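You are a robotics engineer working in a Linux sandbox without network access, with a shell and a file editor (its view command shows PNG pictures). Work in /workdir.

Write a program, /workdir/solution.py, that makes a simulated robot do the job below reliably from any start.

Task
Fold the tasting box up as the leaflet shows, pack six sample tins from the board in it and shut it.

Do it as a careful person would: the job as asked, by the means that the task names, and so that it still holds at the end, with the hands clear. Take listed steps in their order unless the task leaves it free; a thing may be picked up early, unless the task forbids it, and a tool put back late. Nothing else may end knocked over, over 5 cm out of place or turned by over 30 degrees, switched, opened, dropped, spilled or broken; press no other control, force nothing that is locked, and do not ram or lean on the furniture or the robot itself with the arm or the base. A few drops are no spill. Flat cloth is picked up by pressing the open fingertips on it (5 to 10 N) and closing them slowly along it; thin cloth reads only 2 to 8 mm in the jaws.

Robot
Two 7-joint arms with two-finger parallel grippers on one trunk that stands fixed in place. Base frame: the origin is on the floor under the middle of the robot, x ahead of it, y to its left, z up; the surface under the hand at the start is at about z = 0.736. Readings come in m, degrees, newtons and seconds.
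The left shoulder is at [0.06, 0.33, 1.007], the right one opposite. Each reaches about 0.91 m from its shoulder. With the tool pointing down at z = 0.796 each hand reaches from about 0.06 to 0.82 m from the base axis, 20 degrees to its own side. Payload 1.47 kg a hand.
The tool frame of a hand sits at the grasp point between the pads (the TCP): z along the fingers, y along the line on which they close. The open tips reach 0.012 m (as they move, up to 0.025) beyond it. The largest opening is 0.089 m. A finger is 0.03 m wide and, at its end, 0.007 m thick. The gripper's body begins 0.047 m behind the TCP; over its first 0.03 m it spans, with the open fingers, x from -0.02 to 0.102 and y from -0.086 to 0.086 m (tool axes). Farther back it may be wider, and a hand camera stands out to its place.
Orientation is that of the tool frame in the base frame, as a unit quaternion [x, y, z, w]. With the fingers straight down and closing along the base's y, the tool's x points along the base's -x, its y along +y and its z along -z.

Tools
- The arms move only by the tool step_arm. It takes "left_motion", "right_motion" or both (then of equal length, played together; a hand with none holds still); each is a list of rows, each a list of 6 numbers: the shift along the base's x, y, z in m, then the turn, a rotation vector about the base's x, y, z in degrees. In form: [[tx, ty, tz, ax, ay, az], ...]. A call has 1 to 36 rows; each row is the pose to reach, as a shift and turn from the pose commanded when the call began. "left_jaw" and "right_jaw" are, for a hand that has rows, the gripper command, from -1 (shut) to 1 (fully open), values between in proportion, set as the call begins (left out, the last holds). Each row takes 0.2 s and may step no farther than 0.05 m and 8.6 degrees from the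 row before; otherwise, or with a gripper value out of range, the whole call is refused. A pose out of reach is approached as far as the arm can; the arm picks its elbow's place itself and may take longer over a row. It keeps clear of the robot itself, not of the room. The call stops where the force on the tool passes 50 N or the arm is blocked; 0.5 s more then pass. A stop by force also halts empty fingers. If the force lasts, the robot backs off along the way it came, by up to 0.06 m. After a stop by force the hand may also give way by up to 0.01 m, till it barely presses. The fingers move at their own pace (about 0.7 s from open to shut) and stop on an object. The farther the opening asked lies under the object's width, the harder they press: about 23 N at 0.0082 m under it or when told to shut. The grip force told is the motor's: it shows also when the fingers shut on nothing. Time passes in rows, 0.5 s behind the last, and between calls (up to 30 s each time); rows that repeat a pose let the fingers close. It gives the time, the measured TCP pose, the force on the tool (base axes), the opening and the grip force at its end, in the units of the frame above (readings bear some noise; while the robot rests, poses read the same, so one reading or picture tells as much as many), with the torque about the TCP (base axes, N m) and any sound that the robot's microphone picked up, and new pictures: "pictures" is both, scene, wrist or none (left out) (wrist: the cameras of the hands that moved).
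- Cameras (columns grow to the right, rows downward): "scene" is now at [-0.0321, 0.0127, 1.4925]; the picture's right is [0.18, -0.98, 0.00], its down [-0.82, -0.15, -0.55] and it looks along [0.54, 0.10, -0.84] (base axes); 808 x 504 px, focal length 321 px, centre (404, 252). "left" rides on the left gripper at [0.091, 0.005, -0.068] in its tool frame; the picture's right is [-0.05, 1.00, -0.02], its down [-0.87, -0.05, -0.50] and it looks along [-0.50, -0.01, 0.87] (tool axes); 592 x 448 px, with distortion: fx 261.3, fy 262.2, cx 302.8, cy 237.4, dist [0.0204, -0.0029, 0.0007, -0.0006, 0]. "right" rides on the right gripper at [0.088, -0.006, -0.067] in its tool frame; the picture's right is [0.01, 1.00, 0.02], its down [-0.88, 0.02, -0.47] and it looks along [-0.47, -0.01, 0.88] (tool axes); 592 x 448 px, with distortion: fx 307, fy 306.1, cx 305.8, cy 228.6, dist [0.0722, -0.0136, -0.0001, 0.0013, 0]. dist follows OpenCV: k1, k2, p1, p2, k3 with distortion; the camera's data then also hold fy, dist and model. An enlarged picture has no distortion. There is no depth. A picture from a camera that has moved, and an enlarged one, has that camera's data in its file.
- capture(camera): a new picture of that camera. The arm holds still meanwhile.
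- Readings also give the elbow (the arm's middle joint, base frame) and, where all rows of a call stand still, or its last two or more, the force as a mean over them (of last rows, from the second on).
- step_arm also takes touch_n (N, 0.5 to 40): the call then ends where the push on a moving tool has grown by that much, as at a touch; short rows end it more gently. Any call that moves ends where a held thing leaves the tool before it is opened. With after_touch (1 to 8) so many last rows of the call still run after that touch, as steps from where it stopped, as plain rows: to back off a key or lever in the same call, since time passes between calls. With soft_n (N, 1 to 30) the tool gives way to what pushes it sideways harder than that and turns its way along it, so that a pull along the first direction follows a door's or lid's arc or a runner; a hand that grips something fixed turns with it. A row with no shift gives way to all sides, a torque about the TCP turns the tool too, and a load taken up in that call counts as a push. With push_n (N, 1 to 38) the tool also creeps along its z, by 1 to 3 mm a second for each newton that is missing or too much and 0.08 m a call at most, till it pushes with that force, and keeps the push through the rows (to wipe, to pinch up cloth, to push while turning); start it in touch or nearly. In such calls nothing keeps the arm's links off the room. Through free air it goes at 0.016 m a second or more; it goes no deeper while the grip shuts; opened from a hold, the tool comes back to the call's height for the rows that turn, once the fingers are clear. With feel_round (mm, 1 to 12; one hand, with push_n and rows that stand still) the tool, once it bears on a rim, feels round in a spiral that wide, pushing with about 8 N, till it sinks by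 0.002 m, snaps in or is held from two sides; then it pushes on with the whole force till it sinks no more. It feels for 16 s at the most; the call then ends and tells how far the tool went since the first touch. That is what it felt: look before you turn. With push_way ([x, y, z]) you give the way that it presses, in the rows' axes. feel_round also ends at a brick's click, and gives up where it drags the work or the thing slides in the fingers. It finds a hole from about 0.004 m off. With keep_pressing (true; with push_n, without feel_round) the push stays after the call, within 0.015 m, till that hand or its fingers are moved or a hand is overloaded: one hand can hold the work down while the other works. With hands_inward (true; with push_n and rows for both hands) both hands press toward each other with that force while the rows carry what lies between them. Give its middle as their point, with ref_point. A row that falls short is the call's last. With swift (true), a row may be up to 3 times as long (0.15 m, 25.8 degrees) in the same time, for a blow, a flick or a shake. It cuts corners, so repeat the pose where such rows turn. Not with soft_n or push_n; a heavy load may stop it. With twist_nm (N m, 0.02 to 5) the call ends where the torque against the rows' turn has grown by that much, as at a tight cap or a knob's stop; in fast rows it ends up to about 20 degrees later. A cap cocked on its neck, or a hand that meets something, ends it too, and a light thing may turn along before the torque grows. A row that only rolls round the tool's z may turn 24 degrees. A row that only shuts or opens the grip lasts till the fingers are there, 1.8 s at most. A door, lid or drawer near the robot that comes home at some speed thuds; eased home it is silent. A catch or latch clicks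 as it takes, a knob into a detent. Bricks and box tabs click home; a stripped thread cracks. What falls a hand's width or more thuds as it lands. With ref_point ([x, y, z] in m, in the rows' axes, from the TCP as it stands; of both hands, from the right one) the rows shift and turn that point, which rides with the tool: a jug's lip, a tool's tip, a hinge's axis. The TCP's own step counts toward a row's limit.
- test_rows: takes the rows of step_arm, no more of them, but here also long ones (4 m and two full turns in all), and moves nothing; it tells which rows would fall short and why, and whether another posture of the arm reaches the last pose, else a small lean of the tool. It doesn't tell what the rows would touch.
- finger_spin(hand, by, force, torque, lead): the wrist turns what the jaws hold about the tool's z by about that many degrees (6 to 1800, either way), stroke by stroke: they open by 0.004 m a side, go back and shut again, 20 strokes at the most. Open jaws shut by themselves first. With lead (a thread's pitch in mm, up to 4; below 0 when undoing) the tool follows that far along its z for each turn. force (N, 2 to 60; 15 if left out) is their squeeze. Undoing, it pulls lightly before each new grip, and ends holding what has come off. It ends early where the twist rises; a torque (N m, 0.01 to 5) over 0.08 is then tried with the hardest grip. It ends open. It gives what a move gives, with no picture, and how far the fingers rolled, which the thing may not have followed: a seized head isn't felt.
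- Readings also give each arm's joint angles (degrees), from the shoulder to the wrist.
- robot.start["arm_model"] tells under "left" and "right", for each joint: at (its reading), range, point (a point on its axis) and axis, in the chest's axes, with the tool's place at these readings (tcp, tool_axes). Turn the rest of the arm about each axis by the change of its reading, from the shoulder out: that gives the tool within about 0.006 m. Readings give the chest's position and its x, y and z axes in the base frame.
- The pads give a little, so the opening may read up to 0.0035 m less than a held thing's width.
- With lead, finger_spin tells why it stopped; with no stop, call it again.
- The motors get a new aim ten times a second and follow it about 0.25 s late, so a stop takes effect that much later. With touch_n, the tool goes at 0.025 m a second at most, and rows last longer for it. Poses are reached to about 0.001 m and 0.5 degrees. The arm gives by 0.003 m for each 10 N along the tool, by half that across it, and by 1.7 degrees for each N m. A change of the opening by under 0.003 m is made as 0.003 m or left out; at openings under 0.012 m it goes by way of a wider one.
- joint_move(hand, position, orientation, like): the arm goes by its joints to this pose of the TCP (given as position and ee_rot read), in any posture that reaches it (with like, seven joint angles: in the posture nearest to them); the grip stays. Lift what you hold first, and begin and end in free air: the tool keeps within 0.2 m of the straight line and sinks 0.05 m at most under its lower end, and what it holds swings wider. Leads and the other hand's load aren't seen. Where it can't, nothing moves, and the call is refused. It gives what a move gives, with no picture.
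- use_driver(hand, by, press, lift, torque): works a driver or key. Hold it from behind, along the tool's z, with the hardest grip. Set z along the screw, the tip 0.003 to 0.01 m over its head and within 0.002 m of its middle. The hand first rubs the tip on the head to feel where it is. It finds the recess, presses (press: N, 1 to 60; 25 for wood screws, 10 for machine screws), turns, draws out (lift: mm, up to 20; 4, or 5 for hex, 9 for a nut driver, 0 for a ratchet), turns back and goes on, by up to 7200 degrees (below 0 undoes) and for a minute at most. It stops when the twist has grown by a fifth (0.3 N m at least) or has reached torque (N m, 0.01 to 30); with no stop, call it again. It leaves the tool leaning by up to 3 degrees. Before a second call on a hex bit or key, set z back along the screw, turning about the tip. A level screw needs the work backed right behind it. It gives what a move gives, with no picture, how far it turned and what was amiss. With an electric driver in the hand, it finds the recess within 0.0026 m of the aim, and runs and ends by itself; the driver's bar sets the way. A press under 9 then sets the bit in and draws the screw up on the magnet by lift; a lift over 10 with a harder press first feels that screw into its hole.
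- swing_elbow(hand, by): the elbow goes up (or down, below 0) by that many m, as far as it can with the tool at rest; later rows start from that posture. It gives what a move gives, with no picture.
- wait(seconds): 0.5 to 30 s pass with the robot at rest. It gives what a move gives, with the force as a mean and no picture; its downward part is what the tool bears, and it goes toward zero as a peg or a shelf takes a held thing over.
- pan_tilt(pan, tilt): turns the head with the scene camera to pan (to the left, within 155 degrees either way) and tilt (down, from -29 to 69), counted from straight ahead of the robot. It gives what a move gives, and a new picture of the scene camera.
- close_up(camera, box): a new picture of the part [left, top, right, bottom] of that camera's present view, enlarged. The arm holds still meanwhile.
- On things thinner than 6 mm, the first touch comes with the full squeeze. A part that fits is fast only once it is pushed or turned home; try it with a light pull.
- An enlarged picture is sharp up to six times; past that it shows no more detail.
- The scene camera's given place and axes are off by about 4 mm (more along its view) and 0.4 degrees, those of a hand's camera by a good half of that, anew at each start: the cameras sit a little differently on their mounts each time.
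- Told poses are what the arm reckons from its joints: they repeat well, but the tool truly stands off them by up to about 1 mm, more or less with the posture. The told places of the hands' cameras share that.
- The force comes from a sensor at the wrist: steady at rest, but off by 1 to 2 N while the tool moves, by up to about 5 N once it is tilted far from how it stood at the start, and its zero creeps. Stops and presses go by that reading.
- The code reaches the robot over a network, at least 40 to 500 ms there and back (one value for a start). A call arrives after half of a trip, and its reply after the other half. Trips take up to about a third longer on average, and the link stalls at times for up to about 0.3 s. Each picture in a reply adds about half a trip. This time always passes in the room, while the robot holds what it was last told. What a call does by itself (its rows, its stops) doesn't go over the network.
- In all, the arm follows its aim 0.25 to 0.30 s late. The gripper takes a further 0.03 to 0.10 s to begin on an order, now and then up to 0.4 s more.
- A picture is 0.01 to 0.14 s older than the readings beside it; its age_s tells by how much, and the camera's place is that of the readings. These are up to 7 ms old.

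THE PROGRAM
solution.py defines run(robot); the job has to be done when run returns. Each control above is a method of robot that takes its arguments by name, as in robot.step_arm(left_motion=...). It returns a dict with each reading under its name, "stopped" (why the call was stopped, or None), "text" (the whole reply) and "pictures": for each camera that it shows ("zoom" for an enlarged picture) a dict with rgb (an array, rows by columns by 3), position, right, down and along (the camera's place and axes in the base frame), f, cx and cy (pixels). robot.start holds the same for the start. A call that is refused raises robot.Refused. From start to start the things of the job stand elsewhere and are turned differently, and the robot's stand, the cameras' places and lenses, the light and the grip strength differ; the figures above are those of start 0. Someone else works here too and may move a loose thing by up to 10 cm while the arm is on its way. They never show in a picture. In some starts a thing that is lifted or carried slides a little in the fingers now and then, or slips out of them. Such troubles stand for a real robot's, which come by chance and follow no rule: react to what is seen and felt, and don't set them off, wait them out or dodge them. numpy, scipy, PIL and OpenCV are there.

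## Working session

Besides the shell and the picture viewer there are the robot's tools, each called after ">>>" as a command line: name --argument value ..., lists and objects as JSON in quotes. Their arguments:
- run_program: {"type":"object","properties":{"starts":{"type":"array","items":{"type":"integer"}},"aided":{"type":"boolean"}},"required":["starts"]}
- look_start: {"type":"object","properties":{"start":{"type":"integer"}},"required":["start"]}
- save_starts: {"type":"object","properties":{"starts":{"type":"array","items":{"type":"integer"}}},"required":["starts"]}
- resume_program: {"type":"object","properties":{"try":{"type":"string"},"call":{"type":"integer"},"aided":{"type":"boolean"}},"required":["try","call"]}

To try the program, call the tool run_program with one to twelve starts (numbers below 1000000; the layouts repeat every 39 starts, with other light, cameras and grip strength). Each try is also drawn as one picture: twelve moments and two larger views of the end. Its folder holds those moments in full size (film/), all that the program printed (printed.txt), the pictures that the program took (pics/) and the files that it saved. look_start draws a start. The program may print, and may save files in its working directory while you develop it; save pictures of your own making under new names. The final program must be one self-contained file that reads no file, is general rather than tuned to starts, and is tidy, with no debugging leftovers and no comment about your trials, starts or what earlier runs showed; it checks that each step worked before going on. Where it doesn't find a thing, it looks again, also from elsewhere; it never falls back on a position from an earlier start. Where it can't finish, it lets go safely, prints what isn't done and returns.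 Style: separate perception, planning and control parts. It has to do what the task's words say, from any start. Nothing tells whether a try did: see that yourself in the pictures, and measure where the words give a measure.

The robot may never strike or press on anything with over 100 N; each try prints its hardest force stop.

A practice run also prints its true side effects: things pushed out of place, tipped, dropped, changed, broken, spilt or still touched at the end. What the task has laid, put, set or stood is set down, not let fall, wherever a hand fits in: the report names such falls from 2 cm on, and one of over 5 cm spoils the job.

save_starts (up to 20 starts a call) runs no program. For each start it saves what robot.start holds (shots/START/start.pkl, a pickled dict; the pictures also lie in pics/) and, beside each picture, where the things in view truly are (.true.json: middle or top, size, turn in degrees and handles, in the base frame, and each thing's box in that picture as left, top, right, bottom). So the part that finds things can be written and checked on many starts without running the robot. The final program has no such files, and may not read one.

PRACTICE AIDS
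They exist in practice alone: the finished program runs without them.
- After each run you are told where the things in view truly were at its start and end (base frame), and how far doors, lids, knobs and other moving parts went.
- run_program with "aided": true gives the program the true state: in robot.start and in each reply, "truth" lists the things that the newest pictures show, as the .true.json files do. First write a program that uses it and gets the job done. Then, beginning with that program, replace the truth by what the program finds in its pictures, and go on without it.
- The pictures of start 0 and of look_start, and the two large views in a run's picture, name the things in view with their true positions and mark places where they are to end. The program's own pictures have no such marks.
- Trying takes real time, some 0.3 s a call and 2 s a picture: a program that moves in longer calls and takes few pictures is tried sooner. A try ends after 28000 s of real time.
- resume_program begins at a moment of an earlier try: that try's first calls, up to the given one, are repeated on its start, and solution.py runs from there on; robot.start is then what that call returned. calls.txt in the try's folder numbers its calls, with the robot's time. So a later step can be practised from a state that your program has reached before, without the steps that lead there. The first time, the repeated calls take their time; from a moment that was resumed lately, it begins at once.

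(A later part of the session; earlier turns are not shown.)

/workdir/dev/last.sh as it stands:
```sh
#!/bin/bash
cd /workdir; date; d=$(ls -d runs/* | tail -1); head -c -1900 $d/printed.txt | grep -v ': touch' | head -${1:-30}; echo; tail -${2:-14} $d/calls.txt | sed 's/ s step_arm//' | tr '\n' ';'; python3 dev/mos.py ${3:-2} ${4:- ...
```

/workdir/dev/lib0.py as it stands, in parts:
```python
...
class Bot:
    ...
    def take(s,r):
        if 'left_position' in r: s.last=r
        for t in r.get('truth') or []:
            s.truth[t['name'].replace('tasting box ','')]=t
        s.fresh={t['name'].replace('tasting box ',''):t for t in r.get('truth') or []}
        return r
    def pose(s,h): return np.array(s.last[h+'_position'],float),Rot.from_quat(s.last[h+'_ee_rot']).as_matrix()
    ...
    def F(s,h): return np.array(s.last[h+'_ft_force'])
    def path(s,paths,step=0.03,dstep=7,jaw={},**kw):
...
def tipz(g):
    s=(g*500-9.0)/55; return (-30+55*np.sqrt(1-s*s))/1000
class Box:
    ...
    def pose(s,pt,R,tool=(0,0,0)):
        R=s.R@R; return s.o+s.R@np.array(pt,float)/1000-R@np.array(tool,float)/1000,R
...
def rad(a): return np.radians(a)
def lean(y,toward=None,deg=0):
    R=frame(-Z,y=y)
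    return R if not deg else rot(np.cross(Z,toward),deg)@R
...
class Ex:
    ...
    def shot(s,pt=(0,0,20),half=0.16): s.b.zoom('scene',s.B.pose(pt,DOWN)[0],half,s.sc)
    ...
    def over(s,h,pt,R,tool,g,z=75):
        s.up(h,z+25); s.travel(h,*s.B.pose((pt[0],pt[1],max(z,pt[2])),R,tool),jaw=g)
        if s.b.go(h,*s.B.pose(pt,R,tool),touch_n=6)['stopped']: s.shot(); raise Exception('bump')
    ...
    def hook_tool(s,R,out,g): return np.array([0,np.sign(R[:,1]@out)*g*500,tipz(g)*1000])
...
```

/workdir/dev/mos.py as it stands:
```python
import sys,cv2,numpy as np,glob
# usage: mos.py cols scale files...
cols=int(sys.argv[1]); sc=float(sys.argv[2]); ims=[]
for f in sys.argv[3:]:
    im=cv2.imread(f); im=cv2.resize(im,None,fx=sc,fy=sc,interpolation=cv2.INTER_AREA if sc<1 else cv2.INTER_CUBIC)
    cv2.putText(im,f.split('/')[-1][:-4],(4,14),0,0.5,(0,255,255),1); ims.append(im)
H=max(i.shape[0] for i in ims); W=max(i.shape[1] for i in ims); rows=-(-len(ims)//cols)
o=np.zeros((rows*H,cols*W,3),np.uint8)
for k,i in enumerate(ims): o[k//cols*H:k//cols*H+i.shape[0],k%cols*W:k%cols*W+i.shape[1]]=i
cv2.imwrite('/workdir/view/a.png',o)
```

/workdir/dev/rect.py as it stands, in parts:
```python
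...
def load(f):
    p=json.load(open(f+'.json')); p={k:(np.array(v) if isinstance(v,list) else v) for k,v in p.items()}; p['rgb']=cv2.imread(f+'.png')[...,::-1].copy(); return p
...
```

>>> resume_program --try "019_start2" --call 146 --aided true

```text
start 2: the program ran to its end; ended at 325 s after 16 calls; force stops 0; side effects: taster is still touched; taster inner is still touched; picture: runs/020_start2/film.png
truly, at the start (base frame, m): tasting box middle [0.552, 0.159, 0.744], turned -97.0 degrees; sample tin middle [0.529, -0.057, 0.764], turned -16.0 degrees; tasting box inside top [0.553, 0.159, 0.745], turned -97.0 degrees; sample tin middle [0.676, -0.095, 0.764], turned 92.0 degrees; sample tin middle [0.515, -0.132, 0.764], turned 132.0 degrees; sample tin middle [0.585, -0.087, 0.764], turned -33.0 degrees; sample tin middle [0.674, -0.169, 0.764], turned -41.0 degrees; sample tin middle [0.607, -0.154, 0.764], turned -102.0 degrees; tasting box wall top middle [0.432, 0.174, 0.744], turned to -0.0 degrees (shut 90.0, open 0.0); tasting box inner wall middle [0.405, 0.177, 0.744], turned to 0.0 degrees (shut 90.0, open 0.0); tasting box front wall middle [0.459, 0.17, 0.744], turned to -0.0 degrees (shut 90.0, open 0.0); tasting box right front ear middle [0.444, 0.061, 0.744], turned to -0.0 degrees (shut 90.0, open 0.0); tasting box left front ear middle [0.471, 0.28, 0.744], turned to -0.0 degrees (shut 90.0, open 0.0); tasting box right side middle [0.538, 0.049, 0.744], turned to 0.0 degrees (shut 90.0, open 0.0); tasting box left side middle [0.565, 0.269, 0.744], turned to 0.0 degrees (shut 90.0, open 0.0); board middle [0.599, -0.129, 0.747], turned -102.0 degrees
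truly, at the end (base frame, m): tasting box middle [0.561, 0.15, 0.744], turned -102.0 degrees; sample tin middle [0.529, -0.057, 0.764], turned -16.0 degrees; tasting box inside top [0.563, 0.149, 0.745], turned -102.0 degrees; sample tin middle [0.676, -0.095, 0.764], turned 92.0 degrees; sample tin middle [0.515, -0.132, 0.764], turned 132.0 degrees; sample tin middle [0.585, -0.087, 0.764], turned -33.0 degrees; sample tin middle [0.607, -0.154, 0.764], turned -102.0 degrees; tasting box inner wall middle [0.535, 0.155, 0.782], turned to 8.8 degrees (shut 90.0, open 0.0); tasting box wall top middle [0.509, 0.16, 0.789], turned to 82.3 degrees (shut 90.0, open 0.0); tasting box front wall middle [0.5, 0.162, 0.767], turned to 105.7 degrees (shut 90.0, open 0.0); tasting box right side middle [0.541, 0.053, 0.765], turned to 60.2 degrees (shut 90.0, open 0.0); tasting box right back ear middle [0.616, 0.062, 0.778], turned to 78.3 degrees (shut 90.0, open 0.0); tasting box right front ear middle [0.506, 0.069, 0.769], turned to 161.3 degrees (shut 90.0, open 0.0); tasting box back wall middle [0.652, 0.131, 0.744], turned to 0.0 degrees (shut 90.0, open 0.0); tasting box left front ear middle [0.542, 0.246, 0.769], turned to 161.3 degrees (shut 90.0, open 0.0); tasting box left side middle [0.581, 0.246, 0.765], turned to 60.3 degrees (shut 90.0, open 0.0)
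truly, parts that move: tasting box wall top turns from 90 (shut) to 0 (open) degrees: -0 at the start, -0 to 82.3 on the way, 82.3 at the end; tasting box inner wall turns from 90 (shut) to 0 (open) degrees: 0 at the start, -1 to 14.8 on the way, 8.8 at the end; tasting box front wall turns from 90 (shut) to 0 (open) degrees: -0 at the start, -0.1 to 109.8 on the way, 105.7 at the end; tasting box right front ear turns from 90 (shut) to 0 (open) degrees: -0 at the start, -0 to 161.3 on the way, 161.3 at the end; tasting box left front ear turns from 90 (shut) to 0 (open) degrees: -0 at the start, -0 to 161.3 on the way, 161.3 at the end; tasting box right side turns from 90 (shut) to 0 (open) degrees: 0 at the start, 0 to 68.2 on the way, 60.2 at the end; tasting box left side turns from 90 (shut) to 0 (open) degrees: 0 at the start, 0 to 67.8 on the way, 60.3 at the end; tasting box right back ear turns from 90 (shut) to 0 (open) degrees: 78.4 at the start, 78.3 to 78.4 on the way, 78.3 at the end
30 [13.6, 27.1, 6.7, None, 66.2, 77.7, 75.9] [-0.8  0.2 -0.7] [0.56, 0.15] -102.0 305.8
60 [40.3, 30.2, 8.6, None, 66.2, 77.7, 75.9] [-1.7 -0.1  1. ] [0.56, 0.15] -102.0 307.9
90 [73.3, 29.6, 8.3, None, 65.8, 81.3, 81.7] [-1.  -0.2  1.4] [0.561, 0.15] -102.0 310.0
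(-52, 80) [87.1, 28.5, 7.7, None, 65.8, 95.1, 94.6] [-0.5 -0.8  2. ] [0.561, 0.15] -102.0 312.5
(-42, 68) [98.2, 30.6, 8.0, None, 66.9, 113.5, 113.6] [-1.1 -0.3  4.6] [0.561, 0.15] -102.0 314.2
(-37, 56) [102.3, 44.1, 10.9, 66.7, 66.7, 131.6, 131.6] [-0.8 -0.2  7.9] [0.561, 0.15] -102.0 316.5
(-36, 48) [105.4, 49.6, 10.9, 67.4, 68.2, 145.7, 144.6] [-3.8  1.  11.8] [0.561, 0.15] -102.0 318.0
(-36, 40) [108.7, 61.9, 7.7, 64.1, 63.9, 154.5, 154.4] [-0.8 -0.1  9.4] [0.561, 0.15] -102.0 320.4
(-38, 30) [109.8, 64.4, 8.3, 60.6, 60.6, 156.3, 156.3] [ 0.2  1.2 15.2] [0.561, 0.15] -102.0 322.6
(-42, 20) [105.7, 82.1, 8.8, 60.3, 60.2, 161.3, 161.3] [5.3 3.1 9.9] [0.561, 0.15] -102.0 324.1
```

```bash
cd /workdir && dev/last.sh 20 18 2 0.8
```

```text
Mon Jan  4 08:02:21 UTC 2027

145 300.3;146 300.7 s close_up;147 301.3 s capture;148 303.4;149 305.8;150 307.9;151 310.0;152 310.4 s close_up;153 312.5;154 314.2;155 314.6 s close_up;156 316.5;157 318.0;158 318.4 s close_up;159 320.4;160 322.6;161 324.1;162 324.4 s close_up;
```

View /workdir/view/a.png

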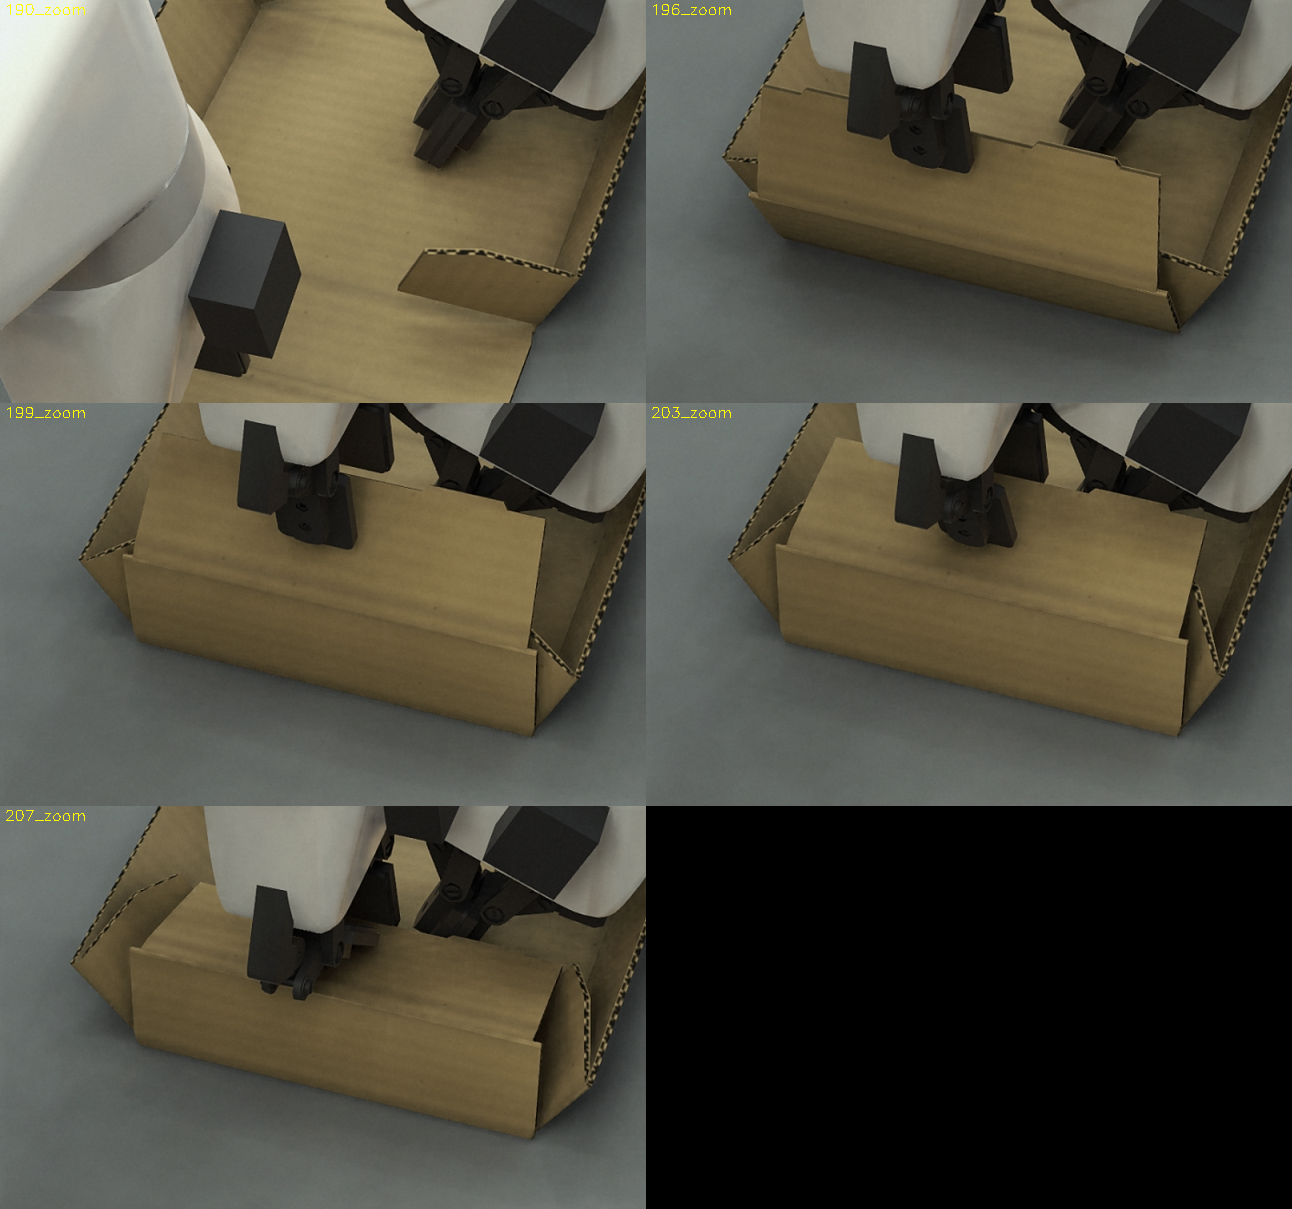

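```bash
cd /workdir && grep -h -E 'side=1[0-9][0-9]' runs/*/printed.txt | sed 's/box \[[^]]*\] [-0-9.]* [0-9]*//' | cut -c1-170 | head -30; grep -l -E 'side=1[0-9][0-9]' runs/*/printed.txt
```

```text
at 105 right side=101.3  FL [-1.2, 2.7, 17.1] FR [-0.2, -2.5, 3.0] t=89.1
at 120 right side=115.3  FL [-1.4, 2.8, 17.0] FR [0.0, -1.9, 3.1] t=94.1
at 135 right side=131.6  FL [-0.9, 2.9, 16.5] FR [-1.2, -1.7, 2.1] t=99.2
at 150 right side=139.6  FL [-0.8, 2.7, 16.7] FR [-3.9, -7.2, 7.7] t=104.2
over right side=133.3  FL [-0.3, 1.2, 16.0] FR [-0.9, -2.3, 1.5] t=35.6
ear right side=134.6 right front ear=-1.8  FL [1.6, 1.1, 3.9] FR [-2.1, -1.6, 2.3] t=115.3
over left side=129.0  FL [0.5, 1.4, 2.6] FR [-2.6, -2.0, 16.6] t=78.6
over left side=135.1  FL [0.0, 1.9, 4.5] FR [-2.1, -2.2, 15.5] t=84.1
over right side=135.4  FL [0.2, 4.0, 15.3] FR [-1.7, -3.8, 2.7] t=150.6
runs/009_start2/printed.txt
runs/010_start2/printed.txt
runs/011_start2/printed.txt
runs/012_start2/printed.txt
runs/013_start2/printed.txt
```

```bash
cd /workdir && sed 's/box \[[^]]*\] [-0-9.]* [0-9]*//' runs/009_start2/printed.txt | cut -c1-150 | tail -22; tail -25 runs/009_start2/solution.py; sed -n 28,46p runs/013_start2/calls.txt | tr '\n' ';'; grep -v '>' runs/013_start2/printed.txt | sed 's/box \[[^]]*\] [-0-9.]* [0-9]*//' | cut -c1-130 | head -24
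```

```text
at 70 right side=68.0  FL [-2.7, 3.4, 17.6] FR [-1.8, -4.9, 4.3] t=48.1
  rel right side=45.3  FL [-2.7, 3.1, 17.4] FR [-2.7, -6.0, 5.7] t=50.6
at 90 right side=85.7  FL [-2.6, 3.2, 17.7] FR [-0.1, -3.3, 2.3] t=53.1
  rel right side=47.0  FL [-2.5, 2.9, 17.3] FR [-1.3, -4.7, 5.7] t=55.6
at 90 right side=86.5  FL [-2.3, 3.1, 17.2] FR [-0.6, -3.1, 3.4] t=58.1
right side=87.1  FL [-1.7, 2.9, 17.2] FR [-0.1, -2.7, 3.3] t=79.0
  rel right side=48.3  FL [-1.6, 3.0, 16.9] FR [-2.4, -5.0, 7.4] t=81.5
at 90 right side=86.8  FL [-1.5, 2.8, 16.9] FR [-0.1, -3.1, 2.9] t=84.0
  rel right side=47.8  FL [-1.1, 2.8, 16.9] FR [-3.1, -5.9, 7.9] t=86.6
at 105 right side=101.3  FL [-1.2, 2.7, 17.1] FR [-0.2, -2.5, 3.0] t=89.1
  rel right side=62.5  FL [-1.3, 2.9, 16.9] FR [-1.2, -2.2, 5.0] t=91.6
at 120 right side=115.3  FL [-1.4, 2.8, 17.0] FR [0.0, -1.9, 3.1] t=94.1
  rel right side=77.1  FL [-1.3, 3.0, 16.9] FR [-1.0, -0.9, 3.0] t=96.7
at 135 right side=131.6  FL [-0.9, 2.9, 16.5] FR [-1.2, -1.7, 2.1] t=99.2
  rel right side=89.4  FL [-0.8, 2.6, 16.4] FR [-0.2, -0.6, -0.5] t=101.7
at 150 right side=139.6  FL [-0.8, 2.7, 16.7] FR [-3.9, -7.2, 7.7] t=104.2
  rel right side=99.9  FL [-0.9, 2.3, 18.3] FR [-0.8, -0.3, 0.9] t=106.7
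    def __init__(s,t):
        s.o=np.array([*t['centre'][:2],t['foot_top_z'][0]]); s.R=rot([0,0,1],t['yaw']+90)
    def pose(s,pt,R,tool=(0,0,0)):
        R=s.R@R; return s.o+s.R@np.array(pt,float)/1000-R@np.array(tool,float)/1000,R
    def where(s,pose,tool=(0,0,0)):
        return (pose[0]+pose[1]@np.array(tool,float)/1000-s.o)@s.R*1000
U,V,Z=np.eye(3)
def st(b,*names):
    t=b.truth['tasting box']
    return ' '.join(f"{n}={b.fresh[n]['now'] if n in b.fresh else None}" for n in names)+f" box {t['centre']} {t['yaw']} {t['tilt']} FL {b.last['left_ft_force']} FR {b.last['right_ft_force']} t={b.last['clock']}"
def run(robot):
    b=Bot(robot); sc=b.take(robot.capture(camera='scene'))['pictures']['scene']; B=Box(b.truth['tasting box'])
    RR=rot(U,20)@DOWN; tr=(0,6,24.2)
    e=lambda a:np.array([0,-np.cos(np.radians(a)),np.sin(np.radians(a))])
    H=np.array([0,-86.5,1.5])
    P=lambda a,r=38:B.pose(H+r*e(a)+1.5*e(a-90),RR,tr)
    b.go('right',*B.pose((0,-145,45),RR,tr),jaw=0)
    b.go('right',*B.pose((0,-145,8),RR,tr))
    b.go('right',*P(45),step=0.005)
    cur=45
    for a,dw in ((70,0),(90,0),(90,20),(90,0),(105,0),(120,0),(135,0),(150,0)):
        b.path({'right':[P(x) for x in np.linspace(cur,a,8)]}); print('at',a,st(b,'right side'))
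        if dw: b.take(robot.wait(seconds=dw)); print(st(b,'right side'))
        cur=a-50 if a>90 else 40
        b.path({'right':[P(x) for x in np.linspace(a,cur,8)]}); print('  rel',st(b,'right side'))
28 59.2 s step_arm;29 62.9 s step_arm;30 64.7 s step_arm;31 66.4 s step_arm;32 69.4 s step_arm;33 70.7 s step_arm;34 72.8 s step_arm;35 74.9 s step_arm;36 77.1 s step_arm;37 78.2 s step_arm;38 79.5 s step_arm;39 84.1 s step_arm;40 86.4 s step_arm;41 87.5 s step_arm;42 90.0 s step_arm;43 93.1 s step_arm;44 97.6 s step_arm;45 100.1 s step_arm;46 101.3 s step_arm;table [  -0.5 -139.9    0.5]   FL [-0.7, 0.5, 16.6] FR [0.0, 0.5, 0.3] t=134.6
seat [  -0.2 -139.9    0.5]   FL [-0.8, 0.4, 16.5] FR [-0.2, 0.3, 2.3] t=136.3
edge [  -0.2 -133.4    0.6] -1.3   FL [-0.5, 0.3, 16.3] FR [0.0, -0.3, 0.9] t=139.2
lift [   2.  -116.7   32. ] right side=40.8  FL [-0.1, 4.1, 15.9] FR [-2.0, -8.3, 2.7] t=143.4
rest right side=15.6  FL [-0.2, 4.0, 15.8] FR [-0.2, 0.2, -0.1] t=144.6
over right side=135.4  FL [0.2, 4.0, 15.3] FR [-1.7, -3.8, 2.7] t=150.6
rest right side=70.1  FL [0.0, 4.0, 15.5] FR [0.2, 0.0, 0.6] t=153.1
ear right side=65.0 right back ear=146.2  FL [0.3, 3.3, 15.5] FR [0.3, 0.3, 0.6] t=164.4
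rest right side=64.9 right back ear=78.4  FL [0.3, 3.2, 15.3] FR [0.3, -0.2, 0.1] t=166.9
ear right side=66.7 right front ear=145.7  FL [0.2, 3.0, 15.4] FR [-0.1, 0.6, 1.3] t=178.5
rest right side=66.2 right front ear=76.1  FL [-0.2, 2.5, 16.8] FR [-0.1, 0.1, 0.3] t=181.0
hold [ 22.2 -24.3   0.2]   FL [0.4, 2.4, 16.4] FR [-1.3, -0.5, 14.4] t=191.6
turned 269.92581303193674 [46.3, -12.3, -22.9, 154.1, -14.1, 30.4, 118.4]
table [-172.9   -0.4    1.1]   FL [1.0, -0.5, 0.2] FR [-2.0, -0.8, 16.2] t=206.3
seat [-172.5   -0.4    1.1]   FL [0.7, 0.1, 2.2] FR [-1.9, -0.8, 16.2] t=208.0
edge [-170.8    0.     1. ] 2.3   FL [0.5, -0.2, -0.2] FR [-1.9, -0.7, 16.3] t=210.0
lift [-141.6   -0.1   55.9] front wall=0.5 wall top=-0.3 inner wall=-0.3  FL [0.5, -0.5, 0.0] FR [0.2, 0.0, 15.3] t=214.1
Traceback (most recent call last):
  File "solution.py", line 165, in run
    x.edge_lift('left',(-69,0,1.5),-U,99.5,R,g=0.036,name=n,top=35,N=7)
    ~~~~~~~~~~~^^^^^^^^^^^^^^^^^^^^^^^^^^^^^^^^^^^^^^^^^^^^^^^^^^^^^^^^
  File "solution.py", line 124, in edge_lift
    if np.linalg.norm(b.F(h))<2: raise Exception('slipped')
```

```bash
cd /workdir
cat > dev/e10.py <<'E'
def run(robot):
    x=Ex(robot); b=x.b; B=x.B
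    n=('left side','left front ear','left back ear','front wall','back wall'); h='left'
    def log(tag): print(tag,[b.fresh[m]['now'] if m in b.fresh else None for m in n],b.F(h)@B.R,b.last['clock'])
    R=lean(V,V,8); g=0.036; t=x.hook_tool(R,V,g); H=np.array([0,86.5,1.5]); e=lambda a:V*np.cos(rad(a))+Z*np.sin(rad(a))
    P=lambda a:B.pose(H+39*e(a)+1.5*e(a-90),R,t)
    b.path({h:[P(55)]}); log('start')
    for a,dw in((140,0),(140,0),(140,10),(100,0),(160,0),(180,0),(200,0)):
        b.path({h:[P(k) for k in np.linspace(60,a,10)]}); log(a)
        if dw: b.take(robot.wait(seconds=dw)); log('dwell')
        if a==200: x.shot((0,60,20),0.14)
        b.path({h:[P(k) for k in np.linspace(a,55,10)]}); log('  rest')
E
cat dev/lib0.py dev/e10.py > solution.py
```

```text
(no output)
```

>>> resume_program --try "013_start2" --call 40 --aided true

```text
start 2: the program ran to its end; ended at 142 s after 18 calls; force stops 0; side effects: taster is still touched; taster left side is still touched; picture: runs/021_start2/film.png
truly, at the start (base frame, m): tasting box middle [0.552, 0.159, 0.744], turned -97.0 degrees; sample tin middle [0.529, -0.057, 0.764], turned -16.0 degrees; tasting box inside top [0.553, 0.159, 0.745], turned -97.0 degrees; sample tin middle [0.676, -0.095, 0.764], turned 92.0 degrees; sample tin middle [0.515, -0.132, 0.764], turned 132.0 degrees; sample tin middle [0.585, -0.087, 0.764], turned -33.0 degrees; sample tin middle [0.674, -0.169, 0.764], turned -41.0 degrees; sample tin middle [0.607, -0.154, 0.764], turned -102.0 degrees; tasting box wall top middle [0.432, 0.174, 0.744], turned to -0.0 degrees (shut 90.0, open 0.0); tasting box inner wall middle [0.405, 0.177, 0.744], turned to 0.0 degrees (shut 90.0, open 0.0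); tasting box front wall middle [0.459, 0.17, 0.744], turned to -0.0 degrees (shut 90.0, open 0.0); tasting box right front ear middle [0.444, 0.061, 0.744], turned to -0.0 degrees (shut 90.0, open 0.0); tasting box left front ear middle [0.471, 0.28, 0.744], turned to -0.0 degrees (shut 90.0, open 0.0); tasting box right side middle [0.538, 0.049, 0.744], turned to 0.0 degrees (shut 90.0, open 0.0); tasting box left side middle [0.565, 0.269, 0.744], turned to 0.0 degrees (shut 90.0, open 0.0); board middle [0.599, -0.129, 0.747], turned -102.0 degrees
truly, at the end (base frame, m): tasting box middle [0.556, 0.159, 0.745], turned -98.0 degrees; sample tin middle [0.529, -0.057, 0.764], turned -16.0 degrees; tasting box inside top [0.558, 0.159, 0.746], turned -98.0 degrees; sample tin middle [0.676, -0.095, 0.764], turned 92.0 degrees; sample tin middle [0.515, -0.132, 0.764], turned 132.0 degrees; sample tin middle [0.585, -0.087, 0.764], turned -33.0 degrees; sample tin middle [0.674, -0.169, 0.764], turned -41.0 degrees; sample tin middle [0.607, -0.154, 0.764], turned -102.0 degrees; tasting box left side middle [0.569, 0.25, 0.77], turned to 75.7 degrees (shut 90.0, open 0.0); tasting box right side middle [0.541, 0.049, 0.744], turned to 0.9 degrees (shut 90.0, open 0.0); tasting box left front ear middle [0.481, 0.277, 0.766], turned to -32.3 degrees (shut 90.0, open 0.0); tasting box left back ear middle [0.658, 0.253, 0.766], turned to -35.2 degrees (shut 90.0, open 0.0); tasting box front wall middle [0.464, 0.171, 0.745], turned to 0.6 degrees (shut 90.0, open 0.0); tasting box back wall middle [0.649, 0.146, 0.745], turned to 0.3 degrees (shut 90.0, open 0.0); tasting box right back ear middle [0.633, 0.037, 0.744], turned to 0.3 degrees (shut 90.0, open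 0.0); tasting box right front ear middle [0.447, 0.062, 0.744], turned to 0.1 degrees (shut 90.0, open 0.0)
truly, parts that move: tasting box wall top turns from 90 (shut) to 0 (open) degrees: -0 at the start, -0 to -0 on the way, 0 at the end; tasting box inner wall turns from 90 (shut) to 0 (open) degrees: 0 at the start, 0 to 0 on the way, -0 at the end; tasting box front wall turns from 90 (shut) to 0 (open) degrees: -0 at the start, -0 to 0.6 on the way, 0.6 at the end; tasting box right front ear turns from 90 (shut) to 0 (open) degrees: -0 at the start, -0 to 0.1 on the way, 0.1 at the end; tasting box left front ear turns from 90 (shut) to 0 (open) degrees: -0 at the start, -72.8 to -0 on the way, -32.3 at the end; tasting box right side turns from 90 (shut) to 0 (open) degrees: 0 at the start, 0 to 9 on the way, 0.9 at the end; tasting box left side turns from 90 (shut) to 0 (open) degrees: 0 at the start, 0 to 158.7 on the way, 75.7 at the end; tasting box back wall turns from 90 (shut) to 0 (open) degrees: -0 at the start, -0 to 0.3 on the way, 0.3 at the end
start [70.0, -1.3, -1.3, 0.0, 0.0] [ 0.  -0.3  0.5] 88.2
140 [135.8, -2.5, -2.5, 0.0, 0.0] [-0.4  3.7  3.1] 91.1
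  rest [74.3, -1.2, -1.2, 0.0, 0.0] [ 0.3 -0.1 -0.1] 94.1
140 [135.8, -2.4, -2.4, 0.0, 0.0] [0.2 3.2 4. ] 97.0
  rest [76.6, -1.1, -1.2, 0.0, 0.0] [0.1 0.1 0.1] 99.9
140 [135.5, -2.0, -2.0, 0.0, 0.0] [-0.8  2.8  4.1] 102.9
dwell [136.3, -3.7, -3.6, 0.0, 0.0] [-0.9  2.3  3.9] 113.7
  rest [81.0, -1.1, -1.1, 0.0, 0.0] [ 0.7 -0.   0.2] 116.7
100 [100.4, -1.1, -1.1, 0.0, 0.0] [0.9 0.7 0.2] 119.6
  rest [81.0, -1.1, -1.1, -0.0, 0.0] [ 0.7  0.1 -0.2] 122.7
160 [144.4, -18.9, -18.8, 0.0, 0.0] [-7.8  9.5 19. ] 125.6
  rest [83.7, -10.1, -10.1, 0.0, 0.0] [-0.1 -0.2  0.1] 128.6
180 [151.5, -42.4, -42.3, 0.6, 0.1] [-5.9 17.5 21.1] 131.5
  rest [87.8, -32.3, -32.3, 0.6, 0.1] [ 0.4 -0.2 -0.2] 134.4
200 [158.7, -72.8, -72.7, 0.6, 0.1] [-0.7 12.1 17.7] 138.0
  rest [75.8, -32.3, -35.2, 0.6, 0.3] [ 0.8 -4.6  1.5] 141.4
```

```bash
cd /workdir
python3 - <<'E'
import pickle,numpy as np
np.set_printoptions(precision=4,suppress=True)
d=pickle.load(open('shots/0/start.pkl','rb'))
print([k for k in d]); print(d['arm_model'])
for s in range(0,40,4):
    d=pickle.load(open(f'shots/{s}/start.pkl','rb'))
    print(d['left_position'],d['right_position'],d['left_joint angles'],d['right_joint angles'],d.get('head pan, tilt'),d['pictures']['scene']['f'],d['pictures']['scene']['rgb'].shape,d['pictures']['left']['f'],d['pictures']['left']['rgb'].shape)
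E
```

```text
['stopped', 'text', 'clock', 'left_position', 'left_ee_rot', 'left_ft_force', 'left_wrist_torque', 'left_finger_gap', 'left_gripper_force', 'left_joint angles', 'left_elbow', 'right_position', 'right_ee_rot', 'right_ft_force', 'right_wrist_torque', 'right_finger_gap', 'right_gripper_force', 'right_joint angles', 'right_elbow', 'chest position', 'chest axes', 'head pan, tilt', 'pictures', 'arm_model']
{'left': {'at': [65.05, -16.52, -35.4, 117.23, -9.75, 76.54, -146.89], 'range': [[-175.0, 175.0], [-116.0, 118.0], [-175.0, 175.0], [-3.0, 181.0], [-175.0, 175.0], [-95.0, 178.0], [-175.0, 175.0]], 'point': [[0.06, 0.33, 0.0], [0.06, 0.33, 0.0], [0.0249, 0.4055, 0.2809], [0.0697, 0.3812, 0.2931], [0.3709, 0.2007, 0.2877], [0.3709, 0.2007, 0.2877], [0.4346, 0.1592, 0.1907]], 'axis': [[0.0, 0.0, -1.0], [0.9067, 0.4218, 0.0], [0.1199, -0.2578, -0.9587], [0.5048, 0.8474, -0.1647], [-0.815, 0.5307, 0.2326], [0.5457, 0.838, 0.0], [-0.0002, 0.0001, 1.0]], 'slides': [False, False, False, False, False, False, False], 'tcp': [0.4347, 0.1592, 0.0409], 'tool_axes': [[-1.0, -0.0008, -0.0002], [-0.0008, 1.0, -0.0001], [0.0002, -0.0001, -1.0]]}, 'right': {'at': [88.43, -36.41, -52.2, 122.23, -28.19, 83.03, -133.92], 'range': [[-175.0, 175.0], [-116.0, 118.0], [-175.0, 175.0], [-3.0, 181.0], [-175.0, 175.0], [-95.0, 178.0], [-175.0, 175.0]], 'point': [[0.06, -0.33, 0.0], [0.06, -0.33, 0.0], [0.0552, -0.5038, 0.2358], [0.0974, -0.4791, 0.2549], [0.3653, -0.2535, 0.2811], [0.3653, -0.2535, 0.2811], [0.418, -0.1988, 0.1841]], 'axis': [[0.0, 0.0, 1.0], [-0.9996, 0.0274, 0.0], [-0.0163, -0.5933, 0.8048], [-0.5952, 0.6525, 0.469], [0.6883, 0.7152, -0.1215], [-0.7205, 0.6934, 0.0001], [-0.0002, -0.0001, -1.0]], 'slides': [False, False, False, False, False, False, False], 'tcp': [0.4179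, -0.1988, 0.0343], 'tool_axes': [[-1.0, -0.0002, 0.0002], [-0.0002, 1.0, -0.0001], [-0.0002, -0.0001, -1.0]]}}
[0.4346, 0.1594, 1.048] [0.418, -0.1987, 1.0414] [65.1, -16.5, -35.4, 117.2, -9.7, 76.5, -146.9] [88.4, -36.4, -52.2, 122.2, -28.2, 83.0, -133.9] [10.3, 56.6] 320.8 (504, 808, 3) 261.3 (448, 592, 3)
[0.4568, 0.0782, 1.018] [0.5861, -0.2934, 1.0137] [24.4, -1.6, 8.0, 110.3, 0.2, 71.2, -147.7] [119.8, -47.9, -85.8, 94.0, -47.8, 90.3, -144.4] [3.0, 57.4] 399.3 (504, 808, 3) 269.7 (448, 592, 3)
[0.5067, -0.0037, 1.0143] [0.381, -0.5156, 1.0846] [22.1, 16.5, 17.4, 89.1, -5.0, 75.2, -139.9] [-62.8, -23.7, 25.9, 118.1, 10.2, 83.5, 140.0] [-18.1, 56.2] 418.0 (504, 808, 3) 279.6 (448, 592, 3)
[0.3619, 0.1489, 1.0846] [0.5088, -0.3042, 1.0033] [57.3, -26.5, -20.3, 121.1, -8.9, 84.0, -140.1] [94.0, -34.6, -74.5, 114.4, -34.0, 78.6, -149.5] [9.0, 55.6] 345.0 (504, 808, 3) 260.2 (448, 592, 3)
[0.3756, 0.1101, 1.0659] [0.5284, -0.2962, 1.01] [50.3, -18.8, -13.0, 119.2, -4.2, 79.3, -141.2] [102.2, -37.7, -78.7, 109.0, -37.2, 81.7, -147.4] [1.1, 51.5] 398.7 (504, 808, 3) 268.9 (448, 592, 3)
[0.4881, 0.0954, 1.0055] [0.4454, -0.3818, 1.0406] [19.6, 2.3, 9.3, 107.8, -0.4, 69.9, -150.9] [-58.9, -25.1, 42.4, 122.1, 17.0, 77.5, 156.8] [-2.4, 51.2] 317.0 (504, 808, 3) 323.7 (448, 592, 3)
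[0.416, 0.2029, 1.0682] [0.4453, -0.1256, 1.0387] [71.6, -27.8, -40.8, 119.3, -17.9, 82.8, -143.4] [43.6, -8.6, -14.6, 114.2, -2.3, 74.2, -150.2] [17.9, 53.7] 342.5 (504, 808, 3) 264.0 (448, 592, 3)
[0.4541, 0.0884, 1.0261] [0.4994, -0.3525, 1.0186] [31.2, -3.1, 0.3, 110.6, 0.0, 72.5, -148.5] [86.3, -37.6, -70.5, 114.1, -35.5, 82.1, -154.0] [1.8, 58.1] 416.3 (504, 808, 3) 303.3 (448, 592, 3)
[0.3904, -0.0296, 1.0841] [0.3638, -0.4537, 1.0916] [41.9, 2.1, 5.6, 95.2, -0.1, 82.8, -132.4] [-64.2, -35.0, 29.5, 122.9, 16.4, 88.4, 140.2] [-20.3, 54.8] 390.0 (504, 808, 3) 276.9 (448, 592, 3)
[0.3656, 0.1406, 1.0834] [0.479, -0.2445, 0.9844] [57.6, -24.8, -20.2, 120.2, -8.4, 83.4, -139.9] [93.6, -32.6, -69.4, 121.6, -31.8, 73.7, -142.6] [2.5, 52.5] 400.2 (504, 808, 3) 267.6 (448, 592, 3)
```

View /workdir/view/sv0.png

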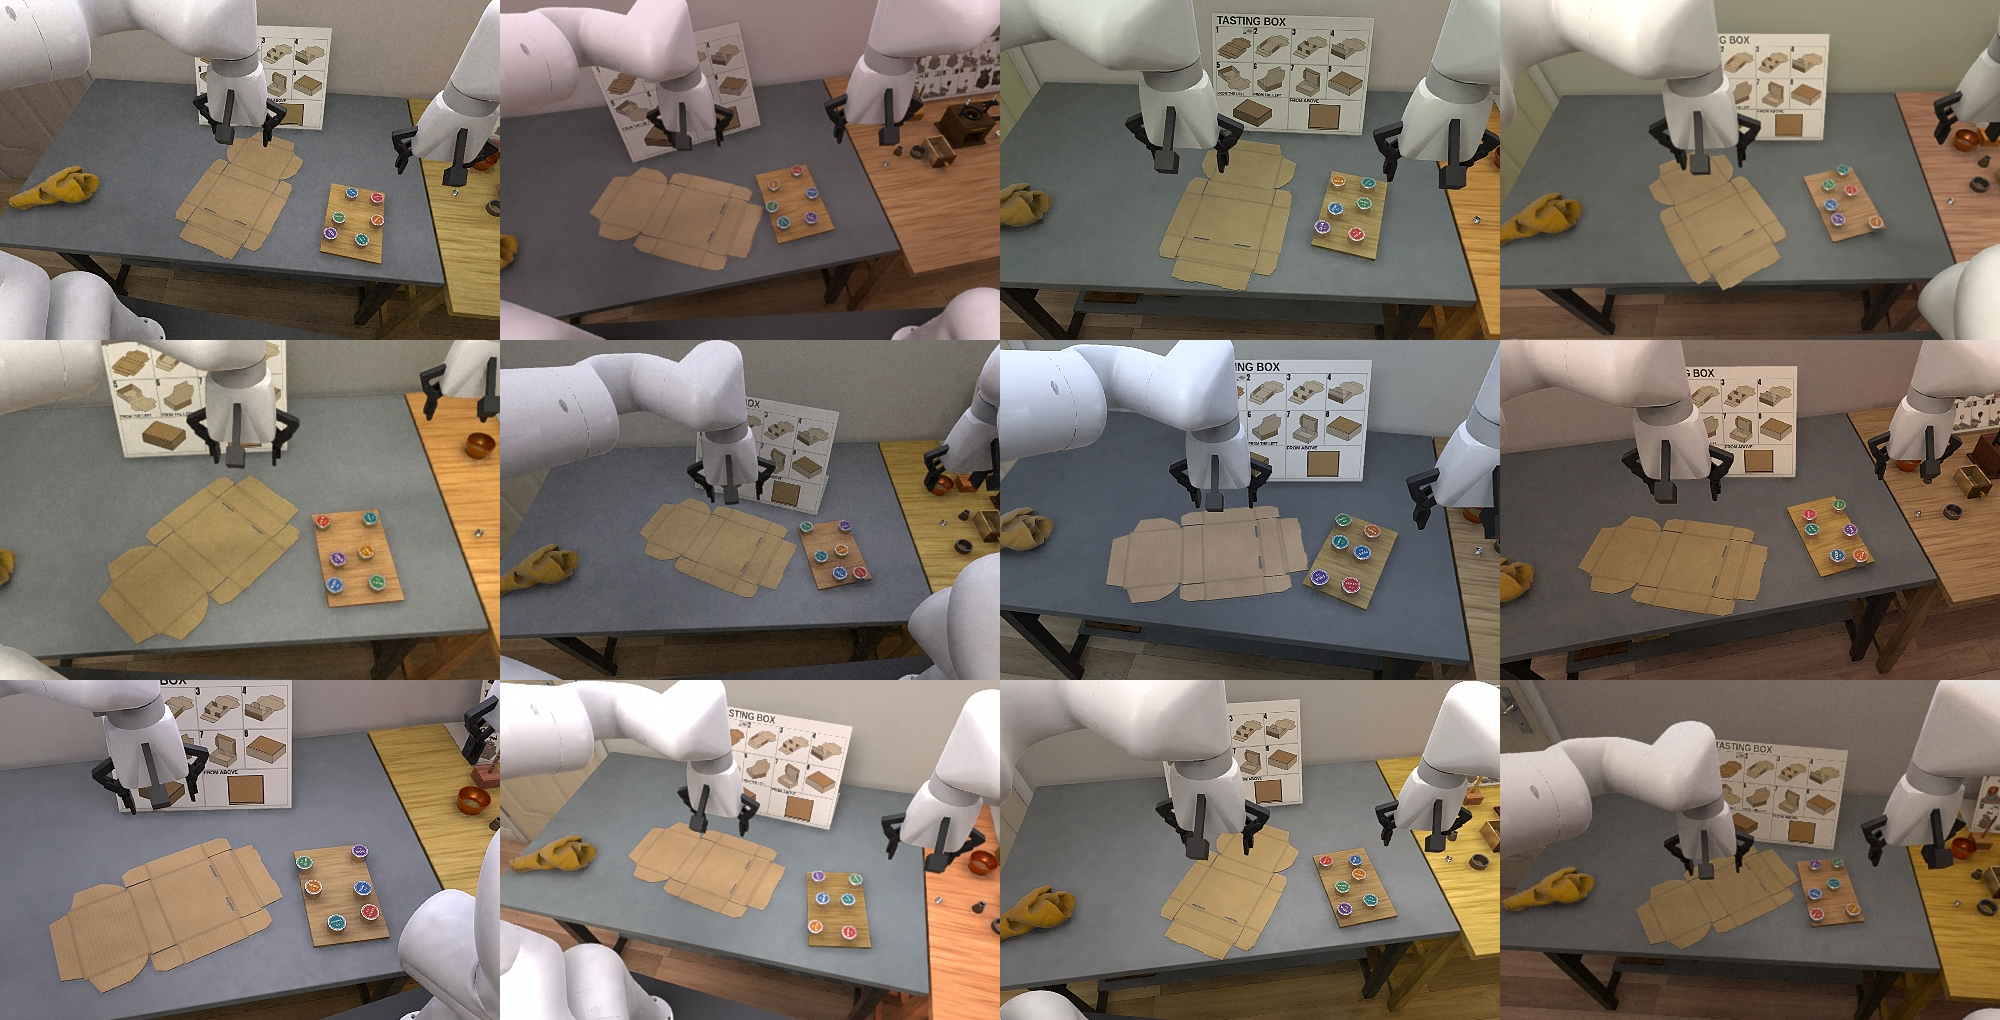

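```bash
cd /workdir && cat > dev/e11.py <<'E'
def run(robot):
    x=Ex(robot); b=x.b; B=x.B
    n=('front wall','wall top','inner wall','left side','right side','left front ear','right front ear'); h='left'
    def log(tag): print(tag,[b.fresh[m]['now'] if m in b.fresh else None for m in n],b.F(h)@B.R,b.truth['tasting box']['centre'][:2],b.truth['tasting box']['yaw'],b.last['clock'])
    g=0.034; v=0; e=lambda a:-U*np.cos(rad(a))+Z*np.sin(rad(a)); tz=tipz(g)*1000; R=lean(U)
    H=np.array([-118,v,1.5])
    def E(a,r,d=10): return B.pose(H+r*e(a)+1.5*e(a-90)-d*e(max(a,90)),R,(0,-17,tz))
    b.path({h:[E(40,70),E(13,58)]},jaw={h:g},step=0.015)
    b.path({h:[E(15,50),E(15,46)]+[E(a,45) for a in np.arange(20,41,5)]}); log('40')
    for a0,a1 in((45,70),(75,100),(105,130),(135,160)):
        b.path({h:[E(a,np.interp(a,[50,90],[45,50])) for a in np.arange(a0,a1+1,5)]}); log(a1)
    b.take(robot.wait(seconds=2)); x.shot((-70,0,30),0.13)
    b.path({h:[E(a,50) for a in np.arange(150,59,-15)]}); log('rest'); x.shot((-70,0,30),0.13)
E
cat dev/lib0.py dev/e11.py > solution.py
```

```text
(no output)
```

>>> resume_program --try "019_start2" --call 146 --aided true

```text
start 2: the program ran to its end; ended at 321 s after 11 calls; force stops 0; side effects: taster is still touched; picture: runs/022_start2/film.png
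truly, at the start (base frame, m): tasting box middle [0.552, 0.159, 0.744], turned -97.0 degrees; sample tin middle [0.529, -0.057, 0.764], turned -16.0 degrees; tasting box inside top [0.553, 0.159, 0.745], turned -97.0 degrees; sample tin middle [0.676, -0.095, 0.764], turned 92.0 degrees; sample tin middle [0.515, -0.132, 0.764], turned 132.0 degrees; sample tin middle [0.585, -0.087, 0.764], turned -33.0 degrees; sample tin middle [0.674, -0.169, 0.764], turned -41.0 degrees; sample tin middle [0.607, -0.154, 0.764], turned -102.0 degrees; tasting box wall top middle [0.432, 0.174, 0.744], turned to -0.0 degrees (shut 90.0, open 0.0); tasting box inner wall middle [0.405, 0.177, 0.744], turned to 0.0 degrees (shut 90.0, open 0.0); tasting box front wall middle [0.459, 0.17, 0.744], turned to -0.0 degrees (shut 90.0, open 0.0); tasting box right front ear middle [0.444, 0.061, 0.744], turned to -0.0 degrees (shut 90.0, open 0.0); tasting box left front ear middle [0.471, 0.28, 0.744], turned to -0.0 degrees (shut 90.0, open 0.0); tasting box right side middle [0.538, 0.049, 0.744], turned to 0.0 degrees (shut 90.0, open 0.0); tasting box left side middle [0.565, 0.269, 0.744], turned to 0.0 degrees (shut 90.0, open 0.0); board middle [0.599, -0.129, 0.747], turned -102.0 degrees
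truly, at the end (base frame, m): tasting box middle [0.56, 0.15, 0.744], turned -101.0 degrees; sample tin middle [0.529, -0.057, 0.764], turned -16.0 degrees; tasting box inside top [0.562, 0.149, 0.745], turned -101.0 degrees; sample tin middle [0.515, -0.132, 0.764], turned 132.0 degrees; sample tin middle [0.585, -0.087, 0.764], turned -33.0 degrees; sample tin middle [0.674, -0.169, 0.764], turned -41.0 degrees; sample tin middle [0.607, -0.154, 0.764], turned -102.0 degrees; tasting box inner wall middle [0.416, 0.179, 0.749], turned to -1.5 degrees (shut 90.0, open 0.0); tasting box wall top middle [0.442, 0.174, 0.744], turned to 10.6 degrees (shut 90.0, open 0.0); tasting box front wall middle [0.469, 0.168, 0.744], turned to -0.0 degrees (shut 90.0, open 0.0); tasting box right side middle [0.541, 0.055, 0.766], turned to 66.2 degrees (shut 90.0, open 0.0); tasting box right back ear middle [0.616, 0.065, 0.776], turned to 78.3 degrees (shut 90.0, open 0.0); tasting box back wall middle [0.652, 0.131, 0.744], turned to 0.0 degrees (shut 90.0, open 0.0); tasting box right front ear middle [0.475, 0.095, 0.777], turned to 75.9 degrees (shut 90.0, open 0.0); tasting box left front ear middle [0.504, 0.234, 0.778], turned to 77.7 degrees (shut 90.0, open 0.0); tasting box left back ear middle [0.645, 0.207, 0.777], turned to 77.7 degrees (shut 90.0, open 0.0)
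truly, parts that move: tasting box wall top turns from 90 (shut) to 0 (open) degrees: -0 at the start, -0 to 14.8 on the way, 10.6 at the end; tasting box inner wall turns from 90 (shut) to 0 (open) degrees: 0 at the start, -3.2 to 0.6 on the way, -1.5 at the end; tasting box front wall turns from 90 (shut) to 0 (open) degrees: -0 at the start, -0 to -0 on the way, -0 at the end; tasting box right front ear turns from 90 (shut) to 0 (open) degrees: -0 at the start, -0 to 75.9 on the way, 75.9 at the end; tasting box left front ear turns from 90 (shut) to 0 (open) degrees: -0 at the start, -0 to 77.7 on the way, 77.7 at the end; tasting box right side turns from 90 (shut) to 0 (open) degrees: 0 at the start, 0 to 66.2 on the way, 66.2 at the end; tasting box left side turns from 90 (shut) to 0 (open) degrees: 0 at the start, 0 to 0 on the way, 0 at the end; tasting box right back ear turns from 90 (shut) to 0 (open) degrees: 78.3 at the start, 78.3 to 78.3 on the way, 78.3 at the end
40 [-0.0, 10.6, -1.5, None, 66.2, 77.7, 75.9] [ 0.4 -0.6  0.6] [0.56, 0.15] -102.0 305.7
70 [-0.0, 10.6, -1.5, None, 66.2, 77.7, 75.9] [0.7 0.  0.3] [0.56, 0.15] -102.0 307.8
100 [-0.0, 10.6, -1.5, None, 66.2, 77.7, 75.9] [ 0.5 -0.6 -0.2] [0.56, 0.15] -102.0 309.9
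130 [-0.0, 10.6, -1.5, None, 66.2, 77.7, 75.9] [0.5 0.2 0.1] [0.56, 0.15] -102.0 312.2
160 [-0.0, 10.6, -1.5, None, 66.2, 77.7, 75.9] [ 0.2 -0.1  0.4] [0.56, 0.15] -101.0 314.3
rest [-0.0, 10.6, -1.5, None, 66.2, 77.7, 75.9] [ 0.3 -0.6  0.1] [0.56, 0.15] -101.0 320.0
```

```bash
cd /workdir && dev/last.sh 20 3 2 0.8
```

```text
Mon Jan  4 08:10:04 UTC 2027

155 317.5 s close_up;156 320.0;157 320.4 s close_up;
```

```bash
cd /workdir && sed -i 's|    def E(a,r,d=10): return B.pose(H+r\*e(a)+1.5\*e(a-90)-d\*e(max(a,90)),R,(0,-17,tz))|    def E(a,r,d=10):\n        k=np.interp(a,[15,45],[14,0.01]); return B.pose(H+r*e(a)+1.5*e(a-90)-d*e(max(a,90-k)),lean(U,-U,k),(0,-17,tz))|' dev/e11.py && cat dev/lib0.py dev/e11.py > solution.py
```

```text
(no output)
```

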